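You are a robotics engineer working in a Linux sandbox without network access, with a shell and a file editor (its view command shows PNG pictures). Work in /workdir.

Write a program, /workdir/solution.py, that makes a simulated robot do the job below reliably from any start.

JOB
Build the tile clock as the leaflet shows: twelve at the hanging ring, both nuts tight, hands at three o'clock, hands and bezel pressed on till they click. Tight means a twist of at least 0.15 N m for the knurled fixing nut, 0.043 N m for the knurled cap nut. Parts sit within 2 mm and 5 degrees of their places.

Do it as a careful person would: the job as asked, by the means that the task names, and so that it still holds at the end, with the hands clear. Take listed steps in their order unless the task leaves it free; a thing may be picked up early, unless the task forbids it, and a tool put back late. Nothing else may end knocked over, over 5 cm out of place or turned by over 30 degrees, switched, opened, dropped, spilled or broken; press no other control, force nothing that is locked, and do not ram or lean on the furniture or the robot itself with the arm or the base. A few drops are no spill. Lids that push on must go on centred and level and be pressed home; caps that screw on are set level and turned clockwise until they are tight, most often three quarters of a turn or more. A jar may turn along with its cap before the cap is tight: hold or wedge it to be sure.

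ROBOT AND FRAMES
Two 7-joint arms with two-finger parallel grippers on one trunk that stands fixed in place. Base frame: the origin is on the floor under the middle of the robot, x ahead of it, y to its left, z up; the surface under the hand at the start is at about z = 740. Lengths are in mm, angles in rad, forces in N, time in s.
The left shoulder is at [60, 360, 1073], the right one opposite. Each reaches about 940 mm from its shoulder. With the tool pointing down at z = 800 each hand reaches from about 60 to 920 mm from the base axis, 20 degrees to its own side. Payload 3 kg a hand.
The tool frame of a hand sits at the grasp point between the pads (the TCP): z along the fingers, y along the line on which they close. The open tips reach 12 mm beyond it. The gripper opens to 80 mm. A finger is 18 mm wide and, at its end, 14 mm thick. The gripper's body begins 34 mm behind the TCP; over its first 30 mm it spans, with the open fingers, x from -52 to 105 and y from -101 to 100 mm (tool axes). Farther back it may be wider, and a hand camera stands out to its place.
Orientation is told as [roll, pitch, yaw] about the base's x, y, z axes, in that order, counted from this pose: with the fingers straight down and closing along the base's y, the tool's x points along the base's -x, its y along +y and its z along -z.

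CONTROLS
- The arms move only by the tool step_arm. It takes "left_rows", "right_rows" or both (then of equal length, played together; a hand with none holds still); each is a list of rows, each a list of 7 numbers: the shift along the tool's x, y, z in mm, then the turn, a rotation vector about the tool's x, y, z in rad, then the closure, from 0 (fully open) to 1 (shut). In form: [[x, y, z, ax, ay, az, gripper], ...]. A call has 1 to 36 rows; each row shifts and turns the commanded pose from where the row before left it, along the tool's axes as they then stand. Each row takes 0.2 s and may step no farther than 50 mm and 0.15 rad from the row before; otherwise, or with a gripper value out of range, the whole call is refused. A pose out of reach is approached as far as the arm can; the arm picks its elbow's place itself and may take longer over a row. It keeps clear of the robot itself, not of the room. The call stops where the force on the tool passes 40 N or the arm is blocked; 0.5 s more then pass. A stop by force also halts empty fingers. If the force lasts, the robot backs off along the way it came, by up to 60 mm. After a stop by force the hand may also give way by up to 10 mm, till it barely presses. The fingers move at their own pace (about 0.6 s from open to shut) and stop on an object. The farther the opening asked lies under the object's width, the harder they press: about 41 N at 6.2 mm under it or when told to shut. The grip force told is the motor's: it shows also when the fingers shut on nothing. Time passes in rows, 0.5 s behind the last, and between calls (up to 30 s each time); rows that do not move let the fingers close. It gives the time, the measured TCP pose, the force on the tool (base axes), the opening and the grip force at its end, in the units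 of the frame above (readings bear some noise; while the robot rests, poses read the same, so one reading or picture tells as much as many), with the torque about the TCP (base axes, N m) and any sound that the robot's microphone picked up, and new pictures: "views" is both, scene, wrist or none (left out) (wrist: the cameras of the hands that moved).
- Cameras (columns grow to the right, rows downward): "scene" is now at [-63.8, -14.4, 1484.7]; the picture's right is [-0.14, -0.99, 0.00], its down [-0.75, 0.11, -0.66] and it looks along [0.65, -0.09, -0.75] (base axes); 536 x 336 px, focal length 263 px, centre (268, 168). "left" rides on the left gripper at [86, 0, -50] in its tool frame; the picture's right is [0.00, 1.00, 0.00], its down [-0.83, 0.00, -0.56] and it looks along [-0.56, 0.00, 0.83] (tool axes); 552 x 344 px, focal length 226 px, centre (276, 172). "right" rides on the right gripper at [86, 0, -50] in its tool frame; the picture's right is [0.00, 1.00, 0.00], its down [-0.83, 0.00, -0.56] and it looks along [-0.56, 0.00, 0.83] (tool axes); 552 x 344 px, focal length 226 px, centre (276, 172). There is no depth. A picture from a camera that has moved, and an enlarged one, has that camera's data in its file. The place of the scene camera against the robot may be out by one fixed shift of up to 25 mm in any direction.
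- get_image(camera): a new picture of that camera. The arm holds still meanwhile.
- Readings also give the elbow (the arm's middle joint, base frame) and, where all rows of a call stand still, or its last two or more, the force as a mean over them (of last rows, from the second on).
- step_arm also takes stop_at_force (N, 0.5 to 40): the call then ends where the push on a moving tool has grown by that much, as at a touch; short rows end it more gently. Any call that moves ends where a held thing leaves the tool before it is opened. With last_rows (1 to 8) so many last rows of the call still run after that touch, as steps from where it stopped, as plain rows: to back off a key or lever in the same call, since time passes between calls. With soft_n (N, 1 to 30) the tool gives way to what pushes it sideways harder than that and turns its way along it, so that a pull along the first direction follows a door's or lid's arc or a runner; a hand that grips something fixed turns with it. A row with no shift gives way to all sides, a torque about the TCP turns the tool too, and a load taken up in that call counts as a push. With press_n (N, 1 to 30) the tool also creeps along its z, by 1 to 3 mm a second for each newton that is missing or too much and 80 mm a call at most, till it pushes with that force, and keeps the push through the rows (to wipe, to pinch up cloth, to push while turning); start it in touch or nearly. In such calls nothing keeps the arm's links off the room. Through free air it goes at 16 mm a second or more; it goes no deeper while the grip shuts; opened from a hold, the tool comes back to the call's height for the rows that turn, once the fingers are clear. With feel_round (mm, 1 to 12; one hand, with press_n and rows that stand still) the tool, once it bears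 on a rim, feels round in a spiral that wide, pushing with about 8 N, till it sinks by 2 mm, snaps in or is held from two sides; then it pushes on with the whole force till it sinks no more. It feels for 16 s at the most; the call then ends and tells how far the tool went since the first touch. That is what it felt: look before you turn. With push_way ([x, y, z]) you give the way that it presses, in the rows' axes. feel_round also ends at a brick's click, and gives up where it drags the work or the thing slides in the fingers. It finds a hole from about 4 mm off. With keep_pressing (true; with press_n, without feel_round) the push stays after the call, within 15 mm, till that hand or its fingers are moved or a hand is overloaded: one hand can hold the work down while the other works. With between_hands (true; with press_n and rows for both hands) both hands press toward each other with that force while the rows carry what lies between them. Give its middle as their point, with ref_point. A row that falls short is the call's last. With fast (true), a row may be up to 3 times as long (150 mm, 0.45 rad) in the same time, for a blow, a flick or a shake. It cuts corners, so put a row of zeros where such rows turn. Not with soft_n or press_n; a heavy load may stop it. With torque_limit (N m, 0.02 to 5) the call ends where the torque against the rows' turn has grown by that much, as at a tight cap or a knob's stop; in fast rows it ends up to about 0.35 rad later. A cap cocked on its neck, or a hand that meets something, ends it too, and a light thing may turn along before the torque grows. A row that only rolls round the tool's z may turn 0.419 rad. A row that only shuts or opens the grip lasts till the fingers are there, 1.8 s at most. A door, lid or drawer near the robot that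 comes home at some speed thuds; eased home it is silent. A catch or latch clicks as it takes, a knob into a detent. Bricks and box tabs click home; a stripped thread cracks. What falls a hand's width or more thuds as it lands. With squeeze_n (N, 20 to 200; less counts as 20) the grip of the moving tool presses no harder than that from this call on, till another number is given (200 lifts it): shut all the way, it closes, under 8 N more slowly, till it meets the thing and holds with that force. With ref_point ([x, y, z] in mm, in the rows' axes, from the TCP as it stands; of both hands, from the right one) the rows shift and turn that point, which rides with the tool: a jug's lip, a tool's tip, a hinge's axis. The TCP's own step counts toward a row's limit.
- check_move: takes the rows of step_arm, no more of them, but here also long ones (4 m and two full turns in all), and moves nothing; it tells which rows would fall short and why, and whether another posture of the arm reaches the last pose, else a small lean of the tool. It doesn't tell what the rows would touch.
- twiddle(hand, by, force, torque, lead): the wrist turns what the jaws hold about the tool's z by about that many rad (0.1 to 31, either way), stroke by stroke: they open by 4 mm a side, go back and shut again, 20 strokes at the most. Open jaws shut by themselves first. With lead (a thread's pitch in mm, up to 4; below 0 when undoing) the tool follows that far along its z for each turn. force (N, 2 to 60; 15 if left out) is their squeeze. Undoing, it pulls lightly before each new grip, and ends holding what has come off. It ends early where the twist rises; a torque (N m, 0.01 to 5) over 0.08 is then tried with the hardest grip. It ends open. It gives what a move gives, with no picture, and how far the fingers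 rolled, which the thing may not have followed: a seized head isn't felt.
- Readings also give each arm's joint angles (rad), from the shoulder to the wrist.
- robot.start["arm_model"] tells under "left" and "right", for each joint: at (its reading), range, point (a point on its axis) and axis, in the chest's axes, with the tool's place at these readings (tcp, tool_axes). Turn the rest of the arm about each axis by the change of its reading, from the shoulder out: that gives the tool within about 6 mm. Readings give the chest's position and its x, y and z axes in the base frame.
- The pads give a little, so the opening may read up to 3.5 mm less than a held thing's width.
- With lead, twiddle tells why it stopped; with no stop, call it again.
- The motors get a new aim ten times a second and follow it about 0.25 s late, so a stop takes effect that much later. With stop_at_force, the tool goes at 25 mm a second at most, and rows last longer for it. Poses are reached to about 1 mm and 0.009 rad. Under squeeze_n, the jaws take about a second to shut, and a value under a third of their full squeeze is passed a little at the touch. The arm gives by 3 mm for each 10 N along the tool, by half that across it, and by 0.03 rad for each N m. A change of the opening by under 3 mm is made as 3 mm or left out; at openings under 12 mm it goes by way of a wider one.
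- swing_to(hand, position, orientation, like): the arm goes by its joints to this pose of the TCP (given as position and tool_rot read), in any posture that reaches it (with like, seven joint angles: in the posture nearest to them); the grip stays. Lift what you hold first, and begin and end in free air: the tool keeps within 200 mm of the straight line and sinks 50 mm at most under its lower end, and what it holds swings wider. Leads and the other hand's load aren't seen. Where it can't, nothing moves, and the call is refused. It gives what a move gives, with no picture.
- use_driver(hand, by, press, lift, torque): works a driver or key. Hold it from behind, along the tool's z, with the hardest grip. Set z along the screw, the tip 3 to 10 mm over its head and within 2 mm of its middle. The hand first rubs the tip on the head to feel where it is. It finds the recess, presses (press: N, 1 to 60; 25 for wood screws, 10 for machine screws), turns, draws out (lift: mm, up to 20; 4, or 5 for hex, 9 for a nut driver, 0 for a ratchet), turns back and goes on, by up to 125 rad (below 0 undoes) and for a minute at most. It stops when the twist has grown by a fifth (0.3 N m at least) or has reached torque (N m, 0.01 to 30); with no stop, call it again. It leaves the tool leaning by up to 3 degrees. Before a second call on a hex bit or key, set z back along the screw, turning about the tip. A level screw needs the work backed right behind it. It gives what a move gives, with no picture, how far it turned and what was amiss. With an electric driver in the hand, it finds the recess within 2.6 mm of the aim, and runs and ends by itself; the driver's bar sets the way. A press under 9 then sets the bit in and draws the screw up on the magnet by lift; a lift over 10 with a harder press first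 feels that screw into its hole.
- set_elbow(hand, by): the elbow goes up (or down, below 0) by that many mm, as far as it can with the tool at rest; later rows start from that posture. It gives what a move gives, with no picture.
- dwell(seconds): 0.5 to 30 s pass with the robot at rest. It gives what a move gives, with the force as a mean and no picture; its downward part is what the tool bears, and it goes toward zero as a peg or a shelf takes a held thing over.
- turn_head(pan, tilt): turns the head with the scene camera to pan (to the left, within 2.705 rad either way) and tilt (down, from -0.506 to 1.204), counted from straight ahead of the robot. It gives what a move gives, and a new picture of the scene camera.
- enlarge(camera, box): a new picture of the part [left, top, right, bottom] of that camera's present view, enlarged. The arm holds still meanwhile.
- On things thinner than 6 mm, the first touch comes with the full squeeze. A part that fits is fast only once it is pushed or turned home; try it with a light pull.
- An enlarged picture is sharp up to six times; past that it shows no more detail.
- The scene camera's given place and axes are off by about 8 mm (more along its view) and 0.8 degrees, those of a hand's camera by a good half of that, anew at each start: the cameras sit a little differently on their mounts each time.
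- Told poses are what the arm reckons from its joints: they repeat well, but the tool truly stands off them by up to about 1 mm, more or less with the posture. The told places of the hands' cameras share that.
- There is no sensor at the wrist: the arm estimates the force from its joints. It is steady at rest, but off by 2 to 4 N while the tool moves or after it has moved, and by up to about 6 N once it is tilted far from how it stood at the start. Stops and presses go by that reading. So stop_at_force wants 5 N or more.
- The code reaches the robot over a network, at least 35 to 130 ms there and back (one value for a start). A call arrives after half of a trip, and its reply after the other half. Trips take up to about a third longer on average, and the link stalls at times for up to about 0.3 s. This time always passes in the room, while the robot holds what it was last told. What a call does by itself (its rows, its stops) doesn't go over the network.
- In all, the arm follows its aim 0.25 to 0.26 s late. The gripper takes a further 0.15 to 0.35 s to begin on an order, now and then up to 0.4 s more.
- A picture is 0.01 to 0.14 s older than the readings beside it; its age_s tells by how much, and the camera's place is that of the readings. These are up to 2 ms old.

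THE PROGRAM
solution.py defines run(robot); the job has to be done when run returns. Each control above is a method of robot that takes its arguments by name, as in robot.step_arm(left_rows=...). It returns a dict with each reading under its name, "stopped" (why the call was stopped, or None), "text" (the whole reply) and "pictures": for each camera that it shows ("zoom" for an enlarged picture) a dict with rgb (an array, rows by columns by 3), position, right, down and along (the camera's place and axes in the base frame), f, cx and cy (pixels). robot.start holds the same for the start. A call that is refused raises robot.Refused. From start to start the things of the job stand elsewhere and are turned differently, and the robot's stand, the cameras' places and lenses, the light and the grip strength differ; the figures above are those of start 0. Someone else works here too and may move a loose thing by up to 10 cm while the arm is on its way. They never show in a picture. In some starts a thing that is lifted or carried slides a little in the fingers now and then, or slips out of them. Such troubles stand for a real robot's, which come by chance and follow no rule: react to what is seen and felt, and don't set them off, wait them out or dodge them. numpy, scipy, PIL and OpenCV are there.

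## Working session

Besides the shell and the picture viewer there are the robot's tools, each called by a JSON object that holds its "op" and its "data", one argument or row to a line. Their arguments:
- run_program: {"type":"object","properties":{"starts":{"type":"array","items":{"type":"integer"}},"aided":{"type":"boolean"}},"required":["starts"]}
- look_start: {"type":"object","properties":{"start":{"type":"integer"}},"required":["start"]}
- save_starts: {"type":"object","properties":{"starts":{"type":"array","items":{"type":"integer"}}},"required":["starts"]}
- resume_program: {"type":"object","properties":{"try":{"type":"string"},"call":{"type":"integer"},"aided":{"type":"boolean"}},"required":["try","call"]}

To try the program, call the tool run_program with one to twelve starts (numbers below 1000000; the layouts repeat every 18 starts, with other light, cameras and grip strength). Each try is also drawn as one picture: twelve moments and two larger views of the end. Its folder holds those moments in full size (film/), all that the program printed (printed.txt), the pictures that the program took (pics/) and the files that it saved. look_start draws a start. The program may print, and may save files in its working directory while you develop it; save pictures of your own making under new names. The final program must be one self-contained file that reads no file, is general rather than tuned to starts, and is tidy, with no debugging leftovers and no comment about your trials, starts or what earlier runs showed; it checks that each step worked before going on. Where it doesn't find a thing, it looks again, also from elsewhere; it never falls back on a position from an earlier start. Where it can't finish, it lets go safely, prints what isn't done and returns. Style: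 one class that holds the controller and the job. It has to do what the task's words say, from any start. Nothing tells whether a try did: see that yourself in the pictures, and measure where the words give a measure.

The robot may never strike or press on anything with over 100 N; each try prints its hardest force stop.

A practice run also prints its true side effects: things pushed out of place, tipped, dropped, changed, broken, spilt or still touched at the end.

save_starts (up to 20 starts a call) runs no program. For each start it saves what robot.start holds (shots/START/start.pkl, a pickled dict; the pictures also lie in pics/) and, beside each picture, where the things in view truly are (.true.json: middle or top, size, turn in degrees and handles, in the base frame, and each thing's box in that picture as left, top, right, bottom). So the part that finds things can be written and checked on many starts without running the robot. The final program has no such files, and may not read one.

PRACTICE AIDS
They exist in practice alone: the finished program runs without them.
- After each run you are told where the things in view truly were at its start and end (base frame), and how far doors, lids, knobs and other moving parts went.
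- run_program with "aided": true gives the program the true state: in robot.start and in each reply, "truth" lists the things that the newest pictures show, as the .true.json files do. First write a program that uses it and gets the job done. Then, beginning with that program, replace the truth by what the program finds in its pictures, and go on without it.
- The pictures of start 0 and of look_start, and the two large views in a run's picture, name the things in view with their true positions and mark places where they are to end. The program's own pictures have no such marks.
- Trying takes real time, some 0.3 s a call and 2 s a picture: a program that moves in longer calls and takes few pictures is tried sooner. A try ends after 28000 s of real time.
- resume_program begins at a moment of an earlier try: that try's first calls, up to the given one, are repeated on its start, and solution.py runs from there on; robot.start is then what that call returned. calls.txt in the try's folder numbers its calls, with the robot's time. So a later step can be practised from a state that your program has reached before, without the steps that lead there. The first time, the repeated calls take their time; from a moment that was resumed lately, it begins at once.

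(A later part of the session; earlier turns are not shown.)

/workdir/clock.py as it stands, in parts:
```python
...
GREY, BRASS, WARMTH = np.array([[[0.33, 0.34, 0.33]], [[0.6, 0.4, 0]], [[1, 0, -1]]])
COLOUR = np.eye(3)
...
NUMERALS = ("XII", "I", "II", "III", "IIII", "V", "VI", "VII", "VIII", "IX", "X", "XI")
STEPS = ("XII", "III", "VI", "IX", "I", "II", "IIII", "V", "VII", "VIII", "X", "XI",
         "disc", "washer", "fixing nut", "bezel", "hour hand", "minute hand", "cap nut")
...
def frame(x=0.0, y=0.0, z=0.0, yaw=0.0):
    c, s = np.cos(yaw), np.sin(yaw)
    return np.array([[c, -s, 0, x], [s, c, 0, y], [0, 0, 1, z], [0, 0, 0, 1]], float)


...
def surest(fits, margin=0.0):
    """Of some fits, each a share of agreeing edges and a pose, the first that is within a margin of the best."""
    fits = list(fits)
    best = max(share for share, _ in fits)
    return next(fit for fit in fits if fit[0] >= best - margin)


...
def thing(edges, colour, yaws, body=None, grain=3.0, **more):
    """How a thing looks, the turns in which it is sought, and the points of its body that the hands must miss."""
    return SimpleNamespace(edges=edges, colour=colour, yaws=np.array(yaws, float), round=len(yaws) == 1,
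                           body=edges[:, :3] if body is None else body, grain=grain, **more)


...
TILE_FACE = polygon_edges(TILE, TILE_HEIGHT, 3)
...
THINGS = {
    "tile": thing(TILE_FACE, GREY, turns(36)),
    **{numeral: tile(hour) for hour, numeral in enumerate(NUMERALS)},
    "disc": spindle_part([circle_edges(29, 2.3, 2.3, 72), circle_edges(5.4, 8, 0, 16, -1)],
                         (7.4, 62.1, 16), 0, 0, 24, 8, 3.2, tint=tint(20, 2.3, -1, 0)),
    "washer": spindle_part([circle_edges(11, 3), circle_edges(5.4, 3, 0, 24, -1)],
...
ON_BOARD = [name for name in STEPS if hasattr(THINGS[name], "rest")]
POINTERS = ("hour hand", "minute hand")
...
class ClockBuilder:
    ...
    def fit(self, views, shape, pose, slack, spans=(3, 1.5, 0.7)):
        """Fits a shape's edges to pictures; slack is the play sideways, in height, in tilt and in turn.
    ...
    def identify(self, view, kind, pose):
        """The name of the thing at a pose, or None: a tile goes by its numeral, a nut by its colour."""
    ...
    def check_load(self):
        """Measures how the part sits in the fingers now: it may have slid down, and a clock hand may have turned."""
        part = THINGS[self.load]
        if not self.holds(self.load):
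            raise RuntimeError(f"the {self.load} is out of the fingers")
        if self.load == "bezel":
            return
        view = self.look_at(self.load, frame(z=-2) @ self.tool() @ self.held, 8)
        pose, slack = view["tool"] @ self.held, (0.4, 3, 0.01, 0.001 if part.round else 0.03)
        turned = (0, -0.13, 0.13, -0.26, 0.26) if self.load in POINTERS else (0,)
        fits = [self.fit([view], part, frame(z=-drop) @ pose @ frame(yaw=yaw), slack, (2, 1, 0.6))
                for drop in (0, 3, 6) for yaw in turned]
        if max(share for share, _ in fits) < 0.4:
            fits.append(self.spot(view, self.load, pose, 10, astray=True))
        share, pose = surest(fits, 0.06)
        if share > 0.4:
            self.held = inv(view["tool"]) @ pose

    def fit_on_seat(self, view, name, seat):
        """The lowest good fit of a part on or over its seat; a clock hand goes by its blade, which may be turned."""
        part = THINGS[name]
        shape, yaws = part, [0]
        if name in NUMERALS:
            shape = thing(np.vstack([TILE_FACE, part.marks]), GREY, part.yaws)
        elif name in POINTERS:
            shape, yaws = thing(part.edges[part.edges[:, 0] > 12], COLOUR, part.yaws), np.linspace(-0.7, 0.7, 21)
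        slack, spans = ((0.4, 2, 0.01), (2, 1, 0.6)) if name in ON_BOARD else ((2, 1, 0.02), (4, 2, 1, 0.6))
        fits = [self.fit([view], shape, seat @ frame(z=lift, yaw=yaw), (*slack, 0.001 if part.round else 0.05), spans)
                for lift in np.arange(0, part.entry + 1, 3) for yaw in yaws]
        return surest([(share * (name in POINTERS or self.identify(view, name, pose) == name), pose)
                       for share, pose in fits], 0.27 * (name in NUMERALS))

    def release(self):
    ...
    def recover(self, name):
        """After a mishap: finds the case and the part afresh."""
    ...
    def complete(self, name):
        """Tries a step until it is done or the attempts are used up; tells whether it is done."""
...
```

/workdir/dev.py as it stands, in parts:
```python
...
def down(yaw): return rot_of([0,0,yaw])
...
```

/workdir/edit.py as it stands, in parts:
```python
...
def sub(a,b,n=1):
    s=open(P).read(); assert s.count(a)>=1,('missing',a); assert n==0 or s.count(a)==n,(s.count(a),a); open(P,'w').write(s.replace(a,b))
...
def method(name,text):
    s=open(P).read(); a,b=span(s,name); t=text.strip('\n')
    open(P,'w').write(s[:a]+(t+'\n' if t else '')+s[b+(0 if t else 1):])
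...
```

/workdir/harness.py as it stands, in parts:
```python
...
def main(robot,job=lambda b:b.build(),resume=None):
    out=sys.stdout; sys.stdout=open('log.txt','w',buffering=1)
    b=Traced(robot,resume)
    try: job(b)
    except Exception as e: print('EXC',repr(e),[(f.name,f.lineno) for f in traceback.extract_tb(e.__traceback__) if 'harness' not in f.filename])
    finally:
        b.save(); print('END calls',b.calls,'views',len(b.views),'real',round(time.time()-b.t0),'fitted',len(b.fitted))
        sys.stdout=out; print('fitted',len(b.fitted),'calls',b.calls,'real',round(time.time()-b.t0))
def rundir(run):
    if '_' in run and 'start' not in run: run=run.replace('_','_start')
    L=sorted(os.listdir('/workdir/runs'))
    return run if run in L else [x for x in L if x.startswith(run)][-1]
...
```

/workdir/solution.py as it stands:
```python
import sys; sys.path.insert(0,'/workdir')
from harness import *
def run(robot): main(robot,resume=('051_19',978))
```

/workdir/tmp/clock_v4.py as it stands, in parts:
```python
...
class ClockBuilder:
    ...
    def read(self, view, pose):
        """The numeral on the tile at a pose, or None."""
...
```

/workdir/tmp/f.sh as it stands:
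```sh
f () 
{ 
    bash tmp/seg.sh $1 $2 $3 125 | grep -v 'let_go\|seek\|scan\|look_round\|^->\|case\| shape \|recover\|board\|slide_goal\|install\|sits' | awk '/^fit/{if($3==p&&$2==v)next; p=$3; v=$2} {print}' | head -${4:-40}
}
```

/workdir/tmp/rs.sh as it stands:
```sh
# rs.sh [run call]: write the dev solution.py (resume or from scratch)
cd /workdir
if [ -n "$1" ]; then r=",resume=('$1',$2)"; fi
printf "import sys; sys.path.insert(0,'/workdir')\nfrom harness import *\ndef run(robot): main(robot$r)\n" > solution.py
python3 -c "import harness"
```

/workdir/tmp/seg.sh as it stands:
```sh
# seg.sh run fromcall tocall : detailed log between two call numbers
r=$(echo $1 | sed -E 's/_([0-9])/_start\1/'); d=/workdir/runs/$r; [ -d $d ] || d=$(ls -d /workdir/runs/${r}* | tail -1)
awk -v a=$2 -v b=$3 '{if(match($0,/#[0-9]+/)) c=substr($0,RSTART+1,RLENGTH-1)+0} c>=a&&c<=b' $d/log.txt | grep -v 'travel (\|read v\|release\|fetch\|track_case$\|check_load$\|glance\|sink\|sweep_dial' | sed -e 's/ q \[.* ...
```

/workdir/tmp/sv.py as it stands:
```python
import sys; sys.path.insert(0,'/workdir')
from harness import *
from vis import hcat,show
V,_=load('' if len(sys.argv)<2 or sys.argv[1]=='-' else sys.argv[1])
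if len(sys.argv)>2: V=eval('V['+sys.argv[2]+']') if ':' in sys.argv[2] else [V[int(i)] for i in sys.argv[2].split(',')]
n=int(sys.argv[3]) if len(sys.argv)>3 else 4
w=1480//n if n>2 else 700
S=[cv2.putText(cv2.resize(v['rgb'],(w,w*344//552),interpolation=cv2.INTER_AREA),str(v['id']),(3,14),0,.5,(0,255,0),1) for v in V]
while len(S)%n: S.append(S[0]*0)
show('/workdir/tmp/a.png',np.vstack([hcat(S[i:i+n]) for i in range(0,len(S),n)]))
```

```bash
cd /workdir && bash tmp/seg.sh 054_19 1061 1063 130 | head -30; bash tmp/seg.sh 054_19 1078 1082 130 | grep '^fit' | sort -k4 -r | head -12; cat tmp/ov.py | head -30
```

```text
#1061 stop (628.9 -167.9 812.4|6.4|-0.4 -0.0) F [0.9, -0.2, -0.6] w 14.00 | None 
lower (628.9 -167.8 799.8|6.4|-0.4 -0.0) -> 12.64
fit [v14] minute hand 0.61 (629.0 -167.9 799.4|7.3|0.0 0.7)
fit [v14] minute hand 0.38 (629.0 -167.9 799.5|-2.7|0.0 0.5)
fit [v14] minute hand 0.43 (629.0 -167.9 799.5|13.9|0.1 0.3)
fit [v14] minute hand 0.61 (629.0 -167.9 799.7|-7.2|0.0 0.0)
fit [v14] minute hand 0.68 (629.0 -167.9 799.5|23.2|0.2 0.0)
fit [v14] minute hand 0.44 (628.9 -167.9 797.6|7.4|0.1 -0.6)
fit [v14] minute hand 0.17 (628.9 -167.8 796.4|-0.3|0.1 -0.1)
fit [v14] minute hand 0.21 (628.8 -167.6 796.4|14.3|0.1 -0.1)
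fit [v14] minute hand 0.26 (628.8 -167.8 796.4|-6.4|0.1 -0.2)
fit [v14] minute hand 0.22 (628.9 -168.2 796.4|21.4|0.0 -0.2)
fit [v14] minute hand 0.54 (629.0 -167.9 793.8|7.1|0.1 0.5)
fit [v14] minute hand 0.19 (628.9 -168.1 794.0|-2.3|0.1 -0.3)
fit [v14] minute hand 0.24 (628.9 -167.9 793.7|16.7|0.0 0.0)
fit [v14] minute hand 0.22 (628.9 -168.0 793.7|-6.6|0.1 -0.1)
fit [v14] minute hand 0.22 (628.9 -167.9 793.7|22.1|0.1 -0.1)
held (0.1 0.1 -12.9|16.8|0.6 -0.0) w 14.00 29.60
#1063 step_arm {'press_n': 8, 'feel_round': 2} (627.8 -167.5 804.1|6.5|-0.9 -0.7) F [0.4, 0.2, 2.5] w 14.00 | row 4 (left hand): i
fit [v17] shape 0.99 (628.1 -167.5 763.6|6.8|0.0 -0.0)
fit [v18] shape 0.87 (628.7 -167.7 793.8|6.0|0.0 0.1)
fit [v18] shape 0.85 (628.5 -167.7 792.0|6.1|0.0 0.0)
fit [v18] shape 0.85 (628.2 -167.7 789.9|6.0|0.0 -0.1)
fit [v18] shape 0.79 (628.4 -167.7 797.0|6.1|0.0 0.1)
fit [v18] shape 0.73 (628.5 -167.7 799.3|6.0|0.0 0.1)
fit [v18] shape 0.40 (628.2 -167.6 793.9|-4.7|-0.0 0.1)
fit [v18] shape 0.35 (628.3 -167.4 790.7|-7.8|0.0 0.0)
fit [v18] shape 0.35 (628.0 -167.5 791.5|-5.1|-0.0 0.0)
fit [v18] shape 0.35 (628.0 -166.9 788.6|2.7|0.0 -0.0)
fit [v18] shape 0.34 (628.1 -167.6 788.4|-5.5|-0.0 0.0)
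fit [v18] shape 0.34 (628.0 -167.0 798.0|2.9|0.0 -0.1)
import sys; sys.path.insert(0,'/workdir')
from harness import *
from vis import hcat,show
def draw(b,v,shape,pose,sc=2,col=(0,255,0),im=None):
    if im is None: im=cv2.resize(v['rgb'],None,fx=sc,fy=sc,interpolation=cv2.INTER_CUBIC)
    e=shape.edges.copy(); eye=carry(inv(pose),v['eye'][:3,3]); e[:,2]-=e[:,9]*(np.sum((eye-e[:,:3])*e[:,3:6],1)>0)
    for u in (b.project(v,carry(pose,e[:,:3]))+.5)*sc-.5: cv2.circle(im,tuple(np.rint(u).astype(int).tolist()),1,col,-1)
    return im
```

```bash
cd /workdir && python3 tmp/sv.py 054_19 11,13,14,18 2
```

```text
(no output)
```

View /workdir/tmp/a.png

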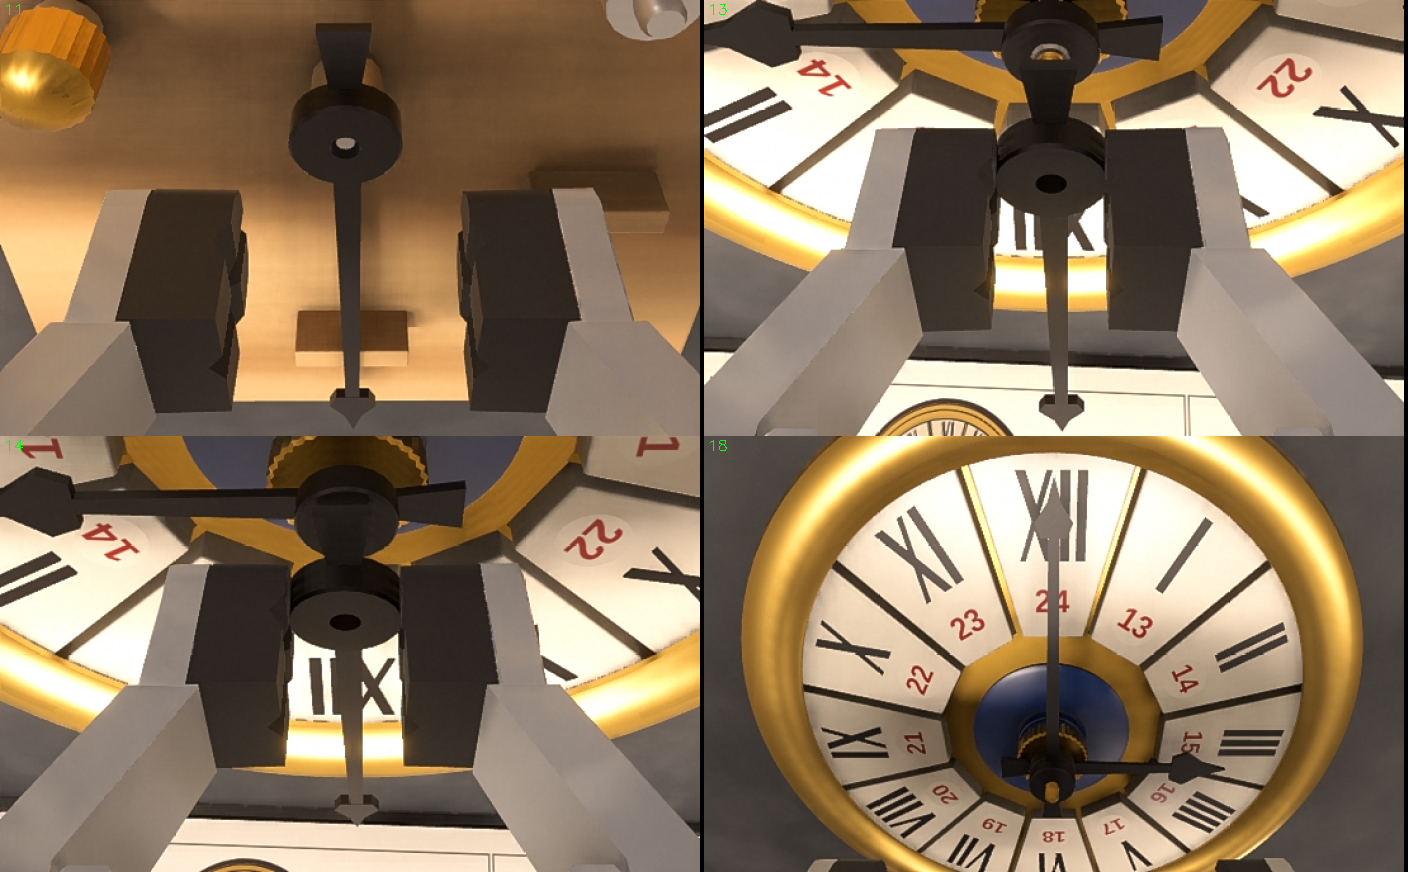

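```bash
cd /workdir && cat edit.py && cp clock.py tmp/clock_c9a.py && cat > tmp/e.py <<'EOF'
import sys; sys.path.insert(0,'/workdir')
from edit import *
sub('''        """Measures how the part sits in the fingers now: it may have slid down, and a clock hand may have turned."""''',
'''        """Measures how the part sits in the fingers now, as it may have slid down."""''')
sub('''        turned = (0, -0.13, 0.13, -0.26, 0.26) if self.load in POINTERS else (0,)
        fits = [self.fit([view], part, frame(z=-drop) @ pose @ frame(yaw=yaw), slack, (2, 1, 0.6))
                for drop in (0, 3, 6) for yaw in turned]
        if max(share for share, _ in fits) < 0.4:
''','''        fits = [self.fit([view], part, frame(z=-drop) @ pose, slack, (2, 1, 0.6)) for drop in (0, 3, 6)]
        if max(share for share, _ in fits) < 0.4 and self.load not in POINTERS:
''')
method('fit_on_seat','''    def fit_on_seat(self, view, name, seat):
        """The lowest good fit of a part on or over its seat; a clock hand goes by its blade, which may be turned."""
        part = THINGS[name]
        shape, yaws, margin = part, [0], 0
        if name in NUMERALS:
            shape, margin = thing(np.vstack([TILE_FACE, part.marks]), GREY, part.yaws), 0.27
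        elif name in POINTERS:
            shape, yaws, margin = thing(part.edges[part.edges[:, 0] > 12], COLOUR, part.yaws), np.linspace(-0.7, 0.7, 21), 0.1
        slack, spans = ((0.4, 2, 0.01), (2, 1, 0.6)) if name in ON_BOARD else ((2, 1, 0.02), (4, 2, 1, 0.6))
        fits = [surest(self.fit([view], shape, seat @ frame(z=lift, yaw=yaw), (*slack, 0.001 if part.round else 0.05), spans)
                       for yaw in yaws) for lift in np.arange(0, part.entry + 1, 3)]
        return surest([(share * (name in POINTERS or self.identify(view, name, pose) == name), pose)
                       for share, pose in fits], margin)
''')
EOF
python3 tmp/e.py && python3 -c "import clock" && bash tmp/rs.sh 051_21 712; bash tmp/seg.sh 051_21 700 716 130 | grep -v '^fit' | head -20;  bash tmp/seg.sh 051_24 675 690 130 | grep -v '^fit' | head -20; bash tmp/seg.sh 051_20 780 796 130 | grep -v '^fit' | head -20
```

```text
"""helpers for editing clock.py: sub(old,new), method(name,text) replaces a method, after(name,text) inserts"""
import re
P='/workdir/clock.py'
def sub(a,b,n=1):
    s=open(P).read(); assert s.count(a)>=1,('missing',a); assert n==0 or s.count(a)==n,(s.count(a),a); open(P,'w').write(s.replace(a,b))
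def span(s,name):
    m=re.search(r'(    @staticmethod\n)?    def '+name+r'\(',s); assert m,name
    e=re.search(r'\n\n(    def |    @|    # ---|\ndef )',s[m.end():]); return m.start(),m.end()+e.start()+1
def method(name,text):
    s=open(P).read(); a,b=span(s,name); t=text.strip('\n')
    open(P,'w').write(s[:a]+(t+'\n' if t else '')+s[b+(0 if t else 1):])
def after(name,text):
    s=open(P).read(); a,b=span(s,name); open(P,'w').write(s[:b]+'\n'+text.strip('\n')+'\n'+s[b:])
#707 t944 r1085 L offer (0.0 0.0 0.0|-30.0|0.0 0.0)
#707 t944 r1085 L convey (558.4 -154.2 779.5|-87.9|-0.1 -0.2)
INJECT disc (531.6 230.9 750.8|-6.0|-0.0 0.3)
!! convey the held thing left the tool (injected) (531.7 231.3 766.3|-66.2|-0.4 -0.1) [0.213, 0.463, 0.044, 2.393, -0.047, 0.291, 
disc: the held thing left the tool (injected)
#709 t949 r1090 L recover disc
#709 t949 r1090 L let_go
#712 t953 r1093 L seek board
#712 t953 r1093 L look_round board (516.4 323.2 740.1|2.6|0.1 -0.1) False
#714 t957 r1097 L scan [board] False None
#715 t957 r1098 L recognise board (514.5 320.9 740.1|2.9|0.0 0.0) False
identify v201 board
-> board
-> []
-> True
#716 t957 r1099 L seek case
#716 t957 r1099 L look_round case (558.4 -154.6 740.1|2.2|0.0 0.0) False
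#677 t911 r1001 L offer (0.0 0.0 0.0|-30.0|0.0 0.0)
#677 t911 r1001 L convey (585.1 -108.3 778.4|-95.3|-0.3 -0.3)
INJECT disc (567.1 210.7 749.4|-7.0|0.3 -0.1)
!! convey the held thing left the tool (injected) (567.0 210.8 765.4|-67.1|0.0 -0.2) [0.201, 0.531, 0.072, 2.262, -0.101, 0.351, -
disc: the held thing left the tool (injected)
#679 t916 r1009 L recover disc
#679 t916 r1009 L let_go
#682 t920 r1012 L seek board
#682 t920 r1012 L look_round board (556.6 308.0 739.1|6.8|0.3 -0.1) False
#684 t924 r1015 L scan [board] False None
#685 t924 r1016 L recognise board (558.1 309.9 739.1|5.7|0.0 0.0) False
identify v184 board
-> board
-> []
-> True
#686 t924 r1017 L seek case
#686 t924 r1017 L look_round case (585.0 -108.7 739.1|-5.3|0.0 0.0) False
#789 t1041 r1168 L offer (0.0 -0.0 11.0|-90.0|0.0 0.0)
#789 t1041 r1168 L convey (622.8 -67.1 788.9|-96.4|-0.1 0.5)
INJECT fixing nut (635.2 -28.7 802.5|-89.5|0.3 0.2)
!! convey the held thing left the tool (injected) (635.0 -28.8 816.2|-89.4|0.2 0.7) [0.358, 0.801, 0.283, 1.587, -0.298, 0.801, -0
fixing nut: the held thing left the tool (injected)
#791 t1049 r1178 L recover fixing nut
#791 t1049 r1178 L let_go
#794 t1053 r1181 L seek board
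#794 t1053 r1181 L look_round board (707.5 389.9 740.6|-20.5|0.1 -0.4) False
```

```bash
cd /workdir && sed -n 710,714p runs/051_start21/calls.txt | cut -c1-200; head -3 runs/051_start21/calls.txt | cut -c1-200; bash tmp/seg.sh 051_18 945 960 130 | grep -v '^fit' | head -12; bash tmp/seg.sh 051_30 415 430 130 | grep -v '^fit' | head -12;  bash tmp/seg.sh 051_30 1075 1095 130 | grep -v '^fit' | head -12; bash tmp/seg.sh 051_34 410 420 130 | grep -v '^fit' | head -12
```

```text
710 950.6 s step_arm
711 951.8 s step_arm
712 953.3 s step_arm
713 954.9 s step_arm
714 956.8 s swing_to
1 1.4 s swing_to
2 2.9 s swing_to
3 4.4 s swing_to
#945 t1309 r1721 L pick hour hand (0.0 0.0 12.7|-0.0|0.0 0.0)
identify v256 hour hand
lower (596.8 396.3 786.5|4.7|0.0 0.0) -> -0.37
lower (597.1 396.3 770.4|4.8|0.0 0.0) -> -0.06
settle (596.9 396.2 770.9|5.0|0.2 -0.1) err [-0.2  -0.11  0.54]
held (0.2 0.0 -13.2|-0.1|-0.3 -0.1) w 13.90 27.60
#955 t1322 r1735 L offer (0.0 0.0 20.0|-90.0|0.0 0.0)
#955 t1322 r1735 L convey (465.6 -58.4 797.0|-95.1|0.3 0.1)
INJECT hour hand (477.0 -20.0 808.2|-86.8|-0.0 0.2)
!! convey the held thing left the tool (injected) (476.4 -20.0 822.2|-86.7|0.2 0.2) [0.332, 0.494, 0.391, 2.154, -0.36, 0.555, -0.
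hour hand: the held thing left the tool (injected)
#957 t1330 r1744 L recover hour hand
identify v129 V
plan 1.63 right (0.0 0.0 17.0|-90.0|0.0 0.0)
#416 t542 r643 R pick V (0.0 0.0 17.0|-90.0|0.0 0.0)
identify v130 V
lower (807.3 -314.0 767.8|4.2|0.0 0.0) -> -0.05
lower (807.4 -313.9 757.4|4.1|0.0 0.0) -> -0.36
settle (807.5 -314.2 757.0|4.2|-0.1 -0.1) err [ 0.12 -0.25 -0.36]
held (0.6 0.0 -16.5|89.9|-0.6 0.4) w 49.00 30.90
#425 t553 r655 R offer (-56.3 -32.5 -4.0|-150.0|0.0 0.0)
#425 t553 r655 R convey (634.5 7.3 776.2|122.8|0.4 0.6)
INJECT V (634.3 8.9 776.2|-147.5|0.4 -0.2)
!! convey the held thing left the tool (injected) (634.6 8.8 792.8|122.7|0.6 0.9) [0.227, 0.846, 0.401, 1.618, -0.454, 0.782, -1.3
#1075 step_arm {'press_n': 18} (689.4 42.0 800.9|-87.3|0.2 0.0) F [-4.2, 2.4, 16.1] w 8.00 | None | heard snap 
#1076 t1561 r2000 L confirm hour hand 0
#1076 t1561 r2000 L measure hour hand 0.40
-> True
sits hour hand True (0.1 -0.1 -0.1|-0.1|0.0 -0.2)
#1079 t1562 r2002 L install minute hand
sits minute hand False (115.2 357.6 -30.0|-10.5|0.0 -0.1)
plan 2.56 left (0.0 0.0 12.7|-0.0|0.0 0.0)
#1079 t1562 r2002 L pick minute hand (0.0 0.0 12.7|-0.0|0.0 0.0)
identify v294 minute hand
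lower (788.6 405.0 786.9|-7.8|0.0 0.0) -> -0.24
lower (788.6 405.1 770.7|-7.8|0.0 0.0) -> 0.55
#413 stop (607.3 -79.3 777.3|-25.1|-0.2 0.3) F [0.6, 0.1, -0.6] w 48.90 | None 
lower (607.2 -79.2 775.0|-25.1|-0.1 0.3) -> 2.29
#414 t515 r589 R confirm IIII 0
#414 t515 r589 R measure IIII 0.40
identify v128 IIII
-> True
sits IIII True (0.4 -0.6 0.2|-0.1|0.1 -0.0)
#417 t516 r591 R install V
sits V False (-68.2 351.1 -19.7|54.5|0.3 -0.0)
plan inf left (0.0 0.0 17.0|-90.0|0.0 0.0)
#417 t516 r591 R bring V
#417 t516 r591 R slide_goal V <function ClockBuilder.bring.<locals>.<lambda> at 0x7f25155ebc40> 160
```

```bash
cd /workdir && grep -n 'INJECT minute' -A6 runs/051_start30/log.txt | cut -c1-120; cat >> harness.py <<'EOF'
def again(robot,candidates,count=1,attempts=5):
    '''candidates: (run, call) pairs; the one whose clock matches is resumed: recover, then do count steps'''
    def clock_of(run,call): return float(open(f'/workdir/runs/{rundir(run)}/calls.txt').read().split('\n')[call-1].split()[1])
    run,call=min(candidates,key=lambda c:abs(clock_of(*c)-robot.start['clock']))
    clock.ATTEMPTS=attempts
    def job(b):
        print('RESUMED',run,call)
        todo=[n for n in STEPS if n not in b.fitted][:count]
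        b.snapped=False; b.attempt=1
        try: b.recover(todo[0])
        except Exception as e: print(f'{todo[0]}: {e}')
        for n in todo:
            if not b.complete(n): print('GAVE UP:',n); break
    main(robot,job,resume=(run,call))
EOF
cat > solution.py <<'EOF'
import sys; sys.path.insert(0,'/workdir')
from harness import *
def run(robot): again(robot,[('051_21',709),('051_24',679),('051_20',791),('051_18',957),('051_30',427),('051_30',1091),('051_34',417)])
EOF
```

```text
2113:    INJECT minute hand (713.3 138.7 780.6|-0.6|-0.1 -0.1)
2114-    !! convey the held thing left the tool (injected) (713.2 138.3 793.8|0.1|0.1 -0.1) [0.326, 0.805, 0.002, 1.611,
2115-minute hand: the held thing left the tool (injected)
2116-#1091 t1581 r2025 L recover minute hand
2117- #1091 t1581 r2025 L let_go
2118- #1094 t1585 r2028 L seek board
2119-  #1094 t1585 r2028 L look_round board (679.1 380.5 739.7|-7.8|0.0 -0.1) False
```

{"op": "resume_program", "data": {
  "try": "051_start21",
  "call": 709
}}

```text
start 21: the program ran to its end; ended at 1003 s after 46 calls; force stops 0; side effects: none; picture: runs/055_start21/film.png
truly, at the start (base frame, mm): round walnut clock case middle [648.0, -83.0, 770.0], turned -87.0 degrees; hour one tile middle [443.0, -149.0, 745.0], turned -79.0 degrees; hour two tile middle [499.0, -248.0, 745.0], turned -126.0 degrees; hour three tile middle [698.0, 100.0, 745.0], turned -90.0 degrees; hour four tile middle [692.0, -241.0, 745.0], turned 10.0 degrees; hour five tile middle [817.0, -341.0, 745.0], turned 160.0 degrees; hour six tile middle [828.0, 98.0, 745.0], turned -65.0 degrees; hour seven tile middle [771.0, -258.0, 745.0], turned -112.0 degrees; hour eight tile middle [814.0, 206.0, 745.0], turned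 -91.0 degrees; hour nine tile middle [683.0, -321.0, 745.0], turned 96.0 degrees; hour ten tile middle [557.0, 200.0, 745.0], turned -125.0 degrees; hour eleven tile middle [581.0, 100.0, 745.0], turned -41.0 degrees; hour twelve tile middle [739.0, 172.0, 745.0], turned -91.0 degrees; blue centre disc middle [520.0, 385.0, 760.0], turned -87.0 degrees; thick steel washer middle [515.0, 322.0, 758.0], turned -87.0 degrees; knurled fixing nut middle [563.0, 325.0, 757.0], turned -87.0 degrees
truly, at the end (base frame, mm): round walnut clock case middle [574.0, -154.0, 770.0], turned -88.0 degrees; hour one tile middle [616.0, -185.0, 765.0], turned -118.0 degrees; hour two tile middle [593.0, -209.0, 765.0], turned -148.0 degrees; hour three tile middle [561.0, -219.0, 765.0], turned -178.0 degrees; hour four tile middle [528.0, -212.0, 765.0], turned 152.0 degrees; hour five tile middle [504.0, -189.0, 765.0], turned 122.0 degrees; hour six tile middle [494.0, -157.0, 765.0], turned 92.0 degrees; hour seven tile middle [501.0, -124.0, 765.0], turned 62.0 degrees; hour eight tile middle [524.0, -100.0, 765.0], turned 32.0 degrees; hour nine tile middle [556.0, -90.0, 765.0], turned 2.0 degrees; hour ten tile middle [588.0, -97.0, 765.0], turned -28.0 degrees; hour eleven tile middle [614.0, -120.0, 765.0], turned -58.0 degrees; hour twelve tile middle [623.0, -152.0, 765.0], turned -88.0 degrees; blue centre disc middle [558.0, -155.0, 768.0], turned -95.0 degrees; thick steel washer middle [515.0, 322.0, 758.0], turned -87.0 degrees; knurled fixing nut middle [563.0, 325.0, 757.0], turned -87.0 degrees
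fitted 13 calls 755 real 37
```

{"op": "resume_program", "data": {
  "try": "051_start20",
  "call": 791
}}

```text
start 20: the program ran to its end; ended at 1354 s after 110 calls; force stops 1, the hardest at 40 N; side effects: none; picture: runs/056_start20/film.png
truly, at the start (base frame, mm): round walnut clock case middle [639.0, -22.0, 770.0], turned -96.0 degrees; hour one tile middle [593.0, -185.0, 745.0], turned -83.0 degrees; hour two tile middle [494.0, -235.0, 745.0], turned -114.0 degrees; hour three tile middle [697.0, 157.0, 745.0], turned 37.0 degrees; hour four tile middle [684.0, -180.0, 745.0], turned -91.0 degrees; hour five tile middle [867.0, -308.0, 745.0], turned 18.0 degrees; hour six tile middle [803.0, 155.0, 745.0], turned -86.0 degrees; hour seven tile middle [720.0, -243.0, 745.0], turned -89.0 degrees; hour eight tile middle [779.0, 246.0, 745.0], turned -43.0 degrees; hour nine tile middle [757.0, -310.0, 745.0], turned -103.0 degrees; hour ten tile middle [627.0, 242.0, 745.0], turned 141.0 degrees; hour eleven tile middle [519.0, 149.0, 745.0], turned -91.0 degrees; hour twelve tile middle [703.0, 252.0, 745.0], turned -9.0 degrees; blue centre disc middle [738.0, 445.0, 760.0], turned -111.0 degrees; thick steel washer middle [709.0, 390.0, 758.0], turned -111.0 degrees; knurled fixing nut middle [754.0, 373.0, 757.0], turned -111.0 degrees
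truly, at the end (base frame, mm): round walnut clock case middle [639.0, -69.0, 770.0], turned -97.0 degrees; hour one tile middle [675.0, -107.0, 765.0], turned -126.0 degrees; hour two tile middle [649.0, -127.0, 765.0], turned -157.0 degrees; hour three tile middle [616.0, -132.0, 765.0], turned 174.0 degrees; hour four tile middle [585.0, -119.0, 765.0], turned 143.0 degrees; hour five tile middle [564.0, -93.0, 765.0], turned 113.0 degrees; hour six tile middle [559.0, -60.0, 765.0], turned 83.0 degrees; hour seven tile middle [571.0, -29.0, 765.0], turned 52.0 degrees; hour eight tile middle [597.0, -8.0, 765.0], turned 23.0 degrees; hour nine tile middle [630.0, -3.0, 765.0], turned -6.0 degrees; hour ten tile middle [662.0, -15.0, 765.0], turned -37.0 degrees; hour eleven tile middle [683.0, -41.0, 765.0], turned -67.0 degrees; hour twelve tile middle [687.0, -75.0, 765.0], turned -96.0 degrees; blue centre disc middle [623.0, -67.0, 768.0], turned -131.0 degrees; thick steel washer middle [623.0, -67.0, 773.0], turned -121.0 degrees; knurled fixing nut middle [623.0, -67.0, 778.0], turned -135.0 degrees
fitted 15 calls 901 real 258
```

```bash
cd /workdir && . tmp/f.sh; f 055_21 709 760 45; echo ------; f 056_20 791 905 70
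```

```text
#729 t971 r13 L recognise disc (527.4 292.7 755.1|-0.0|0.0 0.0) True
fit [v5] disc 0.75 (527.2 295.5 751.5|-1.7|21.9 8.5)
identify v5 disc
#730 t971 r13 L pinpoint disc
fit [v6] disc 0.92 (526.6 295.3 752.0|-1.7|22.3 8.6)
fit [v6 v7] disc 0.19 (533.6 293.0 740.4|-1.5|21.0 5.7)
plan 1.43 left (0.0 0.0 15.2|-90.0|0.0 0.0)
#734 t976 r17 L pick disc (0.0 0.0 15.2|-90.0|0.0 0.0)
fit [v8] disc 0.88 (526.5 295.3 752.0|-1.7|22.3 8.5)
identify v8 disc
lower (528.6 289.5 781.9|-88.4|-7.9 22.6) -> -0.99
fit [v8 v9] disc 0.87 (526.5 295.2 752.0|-1.7|22.3 8.6)
lower (528.7 289.4 765.9|-88.4|-7.9 22.6) -> 0.41
settle (529.2 289.3 766.4|-88.4|-8.0 22.6) err [ 0.53 -0.15  0.51]
held (0.2 0.0 -15.7|90.1|-0.2 0.3) w 22.60 42.60
#745 t990 r25 L offer (0.0 0.0 0.0|0.0|0.0 0.0)
#745 t990 r25 L convey (558.6 -154.1 779.9|-88.0|0.3 0.2)
fit [v11] disc 0.98 (559.7 -154.7 809.6|2.2|-0.2 0.1)
held (0.3 -0.0 -15.9|90.1|-0.2 0.3) w 22.40 42.30
lower (559.0 -154.0 801.4|-88.2|0.3 0.2) -> 0.56
settle (558.7 -153.8 801.1|-88.0|0.2 0.0) err [-0.25  0.2  -0.34]
#751 stop (558.9 -154.4 780.3|-88.0|0.2 0.0) F [0.0, 0.4, 1.7] w 22.40 | None 
lower (558.7 -153.8 777.9|-88.0|0.2 0.0) -> 2.36
#752 t1002 r35 L confirm disc 0
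#752 t1002 r35 L measure disc 0.40
fit [v13] disc 0.81 (559.1 -154.4 764.4|1.9|0.4 0.1)
identify v13 disc
END calls 755 views 14 real 37 fitted 13
------
fit [v3] disc 0.86 (623.4 -65.5 763.9|0.0|-0.1 0.1)
#812 t1075 r14 R recognise fixing nut (648.3 16.3 770.1|-0.0|0.0 0.0) True
fit [v5] fixing nut 0.96 (649.0 17.0 767.5|0.0|-1.0 0.5)
identify v5 fixing nut
#813 t1075 r14 R pinpoint fixing nut
fit [v6] fixing nut 0.90 (649.5 13.7 768.6|0.0|-0.9 0.7)
fit [v6 v7] fixing nut 0.25 (654.7 8.8 758.9|-0.2|-5.6 -5.7)
plan 1.11 right (0.0 0.0 13.0|30.0|0.0 0.0)
#825 t1095 r25 R pick fixing nut (0.0 0.0 13.0|30.0|0.0 0.0)
fit [v8] fixing nut 0.74 (647.8 16.1 771.1|0.4|1.8 -0.1)
identify v8 fixing nut
lower (647.8 16.0 800.2|30.4|0.0 0.0) -> 0.44
fit [v8 v9] fixing nut 0.64 (647.7 16.0 771.0|0.4|0.0 -0.0)
lower (647.7 16.0 784.0|30.4|0.0 0.0) -> -0.41
settle (648.0 15.7 783.5|30.4|-0.0 -0.1) err [ 0.35 -0.25 -0.51]
held (-0.2 0.0 -12.5|-30.0|-0.1 0.1) w 22.70 29.50
#837 t1112 r33 R offer (0.0 0.0 11.0|60.0|0.0 0.0)
#837 t1112 r33 R convey (623.1 -65.2 787.4|83.6|-0.0 -0.1)
fit [v11] fixing nut 0.98 (622.7 -64.7 808.0|53.2|-0.4 0.7)
held (-0.0 0.3 -13.1|-30.0|-0.5 0.7) w 22.70 28.30
lower (623.5 -66.1 799.2|83.6|0.1 -0.8) -> -0.25
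settle (623.3 -66.5 798.6|83.7|0.3 -0.8) err [-0.18 -0.44 -0.55]
#844 stop (622.9 -66.4 797.8|83.7|0.3 -0.8) F [-1.3, -5.1, 3.5] w 22.70 | None 
lower (623.3 -66.5 786.7|83.7|0.3 -0.8) -> 11.15
#845 stop (622.9 -66.3 797.7|83.7|0.3 -0.8) F [-1.4, -5.1, 4.0] w 22.70 | None 
lower (622.9 -66.4 786.7|83.7|0.3 -0.8) -> 11.05
#846 t1122 r42 R confirm fixing nut 9
#846 t1122 r42 R measure fixing nut 0.40
fit [v13] fixing nut 0.28 (623.3 -66.1 773.9|-6.4|0.0 0.1)
identify v13 fixing nut
#849 t1123 r43 R screw fixing nut
lower (623.1 -66.0 796.9|141.3|0.0 0.0) -> -0.35
settle (623.1 -66.4 796.7|140.9|0.3 0.2) err [-0.03 -0.43 -0.15]
#857 twiddle {'by': 7.4, 'lead': 1.5, 'force': 20, 'torque': 0.15} (623.0 -65.7 794.5|77.2|-0.4 0.4) F [-0.2, -2.9, 0.7] w 35
settle (623.0 -65.5 795.7|141.1|0.2 -0.3) err [-0.13  0.47  0.61]
#861 twiddle {'by': 7.4, 'lead': 1.5, 'force': 20, 'torque': 0.15} (622.9 -66.6 793.4|77.1|0.0 0.4) F [1.2, -1.5, 0.8] w 35.9
settle (623.4 -66.5 793.0|141.0|0.1 0.3) err [ 0.27 -0.53 -0.32]
#867 twiddle {'by': 7.4, 'lead': 1.5, 'force': 20, 'torque': 0.15} (622.9 -66.7 791.0|77.1|-0.6 0.5) F [0.9, -0.4, 2.4] w 35.
settle (623.4 -66.4 791.8|141.0|-0.2 -0.2) err [ 0.27 -0.43  0.25]
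#872 twiddle {'by': 7.4, 'lead': 1.5, 'force': 20, 'torque': 0.15} (622.9 -66.0 789.3|77.0|0.1 0.1) F [2.2, -2.4, 2.3] w 35.9
settle (622.9 -65.6 790.3|141.5|-0.0 0.2) err [-0.23  0.37  0.51]
#875 twiddle {'by': 7.4, 'lead': 1.5, 'force': 20, 'torque': 0.15} (622.5 -66.8 786.9|76.9|0.1 -0.0) F [0.0, -2.1, 2.3] w 35.
settle (623.5 -66.0 788.6|141.4|-0.0 0.4) err [ 0.37 -0.03  0.53]
#880 twiddle {'by': 7.4, 'lead': 1.5, 'force': 20, 'torque': 0.15} (622.8 -66.2 787.9|72.4|-0.0 -0.1) F [0.8, -2.1, 0.8] w 35
settle (623.2 -65.5 787.5|141.5|0.1 0.0) err [ 0.07  0.47 -0.57]
settle (622.8 -66.2 788.2|141.2|0.0 0.0) err [-0.33 -0.23  0.13]
settle (622.7 -65.9 788.1|141.4|0.4 0.1) err [-0.43  0.07  0.03]
#898 t1352 r256 R confirm fixing nut 0
#898 t1352 r256 R measure fixing nut 0.40
fit [v15] fixing nut 0.64 (622.8 -66.0 774.8|-6.6|0.0 -0.1)
identify v15 fixing nut
END calls 901 views 16 real 258 fitted 15
```

```bash
cd /workdir && grep -n '40 N\|passed' runs/056_start20/log.txt | cut -c1-260; bash tmp/seg.sh 056_20 880 898 200 | head -20
```

```text
#880 twiddle {'by': 7.4, 'lead': 1.5, 'force': 20, 'torque': 0.15} (622.8 -66.2 787.9|72.4|-0.0 -0.1) F [0.8, -2.1, 0.8] w 35.90 | the twist at the wrist rose to the torque asked for | heard None 1.12
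settle (623.2 -65.5 787.5|141.5|0.1 0.0) err [ 0.07  0.47 -0.57]
settle (622.8 -66.2 788.2|141.2|0.0 0.0) err [-0.33 -0.23  0.13]
settle (622.7 -65.9 788.1|141.4|0.4 0.1) err [-0.43  0.07  0.03]
#898 t1352 r256 R confirm fixing nut 0
#898 t1352 r256 R measure fixing nut 0.40
```

{"op": "resume_program", "data": {
  "try": "051_start18",
  "call": 957
}}

```text
start 18: the program ran to its end; ended at 1416 s after 70 calls; force stops 1, the hardest at 40 N; side effects: none; picture: runs/057_start18/film.png
truly, at the start (base frame, mm): round walnut clock case middle [574.0, -77.0, 770.0], turned -97.0 degrees; hour one tile middle [549.0, -252.0, 745.0], turned -66.0 degrees; hour two tile middle [512.0, -338.0, 745.0], turned -39.0 degrees; hour three tile middle [767.0, -30.0, 745.0], turned -116.0 degrees; hour four tile middle [649.0, -255.0, 745.0], turned -110.0 degrees; hour five tile middle [716.0, -389.0, 745.0], turned -154.0 degrees; hour six tile middle [682.0, 110.0, 745.0], turned 139.0 degrees; hour seven tile middle [775.0, -158.0, 745.0], turned -83.0 degrees; hour eight tile middle [815.0, 240.0, 745.0], turned -103.0 degrees; hour nine tile middle [611.0, -352.0, 745.0], turned -71.0 degrees; hour ten tile middle [567.0, 131.0, 745.0], turned -56.0 degrees; hour eleven tile middle [456.0, 100.0, 745.0], turned 19.0 degrees; hour twelve tile middle [645.0, 237.0, 745.0], turned 84.0 degrees; blue centre disc middle [522.0, 375.0, 760.0], turned -86.0 degrees; thick steel washer middle [519.0, 313.0, 758.0], turned -86.0 degrees; knurled fixing nut middle [567.0, 316.0, 757.0], turned -86.0 degrees
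truly, at the end (base frame, mm): round walnut clock case middle [481.0, -60.0, 770.0], turned -95.0 degrees; hour one tile middle [518.0, -96.0, 765.0], turned -125.0 degrees; hour two tile middle [493.0, -117.0, 765.0], turned -155.0 degrees; hour three tile middle [460.0, -123.0, 765.0], turned 175.0 degrees; hour four tile middle [428.0, -111.0, 765.0], turned 145.0 degrees; hour five tile middle [406.0, -86.0, 765.0], turned 115.0 degrees; hour six tile middle [401.0, -53.0, 765.0], turned 85.0 degrees; hour seven tile middle [412.0, -21.0, 765.0], turned 55.0 degrees; hour eight tile middle [438.0, 0.0, 765.0], turned 25.0 degrees; hour nine tile middle [471.0, 6.0, 765.0], turned -5.0 degrees; hour ten tile middle [503.0, -6.0, 765.0], turned -35.0 degrees; hour eleven tile middle [524.0, -32.0, 765.0], turned -65.0 degrees; hour twelve tile middle [530.0, -64.0, 765.0], turned -96.0 degrees; blue centre disc middle [465.0, -59.0, 768.0], turned -115.0 degrees; thick steel washer middle [465.0, -59.0, 773.0], turned -165.0 degrees; knurled fixing nut middle [465.0, -58.0, 778.0], turned -154.0 degrees
fitted 17 calls 1027 real 66
```

{"op": "resume_program", "data": {
  "try": "051_start30",
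  "call": 427
}}

```text
start 30: the program ran to its end; ended at 642 s after 56 calls; force stops 0; side effects: none; picture: runs/058_start30/film.png
truly, at the start (base frame, mm): round walnut clock case middle [707.0, -3.0, 770.0], turned -88.0 degrees; hour one tile middle [600.0, -164.0, 745.0], turned -77.0 degrees; hour two tile middle [519.0, -229.0, 745.0], turned -71.0 degrees; hour three tile middle [705.0, 199.0, 745.0], turned -88.0 degrees; hour four tile middle [701.0, -180.0, 745.0], turned -136.0 degrees; hour five tile middle [878.0, -314.0, 745.0], turned 4.0 degrees; hour six tile middle [777.0, 153.0, 745.0], turned -89.0 degrees; hour seven tile middle [820.0, -185.0, 745.0], turned -103.0 degrees; hour eight tile middle [872.0, 253.0, 745.0], turned 55.0 degrees; hour nine tile middle [703.0, -266.0, 745.0], turned -66.0 degrees; hour ten tile middle [613.0, 165.0, 745.0], turned -34.0 degrees; hour eleven tile middle [523.0, 151.0, 745.0], turned -53.0 degrees; hour twelve tile middle [654.0, 272.0, 745.0], turned -95.0 degrees; blue centre disc middle [696.0, 442.0, 760.0], turned -98.0 degrees; thick steel washer middle [680.0, 381.0, 758.0], turned -98.0 degrees; knurled fixing nut middle [728.0, 375.0, 757.0], turned -98.0 degrees
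truly, at the end (base frame, mm): round walnut clock case middle [704.0, 44.0, 770.0], turned -88.0 degrees; hour one tile middle [746.0, 13.0, 765.0], turned -118.0 degrees; hour two tile middle [723.0, -11.0, 765.0], turned -148.0 degrees; hour three tile middle [691.0, -21.0, 765.0], turned -178.0 degrees; hour four tile middle [658.0, -14.0, 765.0], turned 152.0 degrees; hour five tile middle [633.0, 9.0, 765.0], turned 121.0 degrees; hour six tile middle [623.0, 41.0, 765.0], turned 92.0 degrees; hour seven tile middle [820.0, -185.0, 745.0], turned -103.0 degrees; hour eight tile middle [872.0, 253.0, 745.0], turned 55.0 degrees; hour nine tile middle [686.0, 109.0, 765.0], turned 2.0 degrees; hour ten tile middle [613.0, 165.0, 745.0], turned -34.0 degrees; hour eleven tile middle [523.0, 151.0, 745.0], turned -53.0 degrees; hour twelve tile middle [753.0, 46.0, 765.0], turned -88.0 degrees; blue centre disc middle [696.0, 442.0, 760.0], turned -98.0 degrees; knurled fixing nut middle [728.0, 375.0, 757.0], turned -98.0 degrees; long spade hand middle [821.0, 401.0, 760.0], turned -98.0 degrees
fitted 8 calls 483 real 56
```

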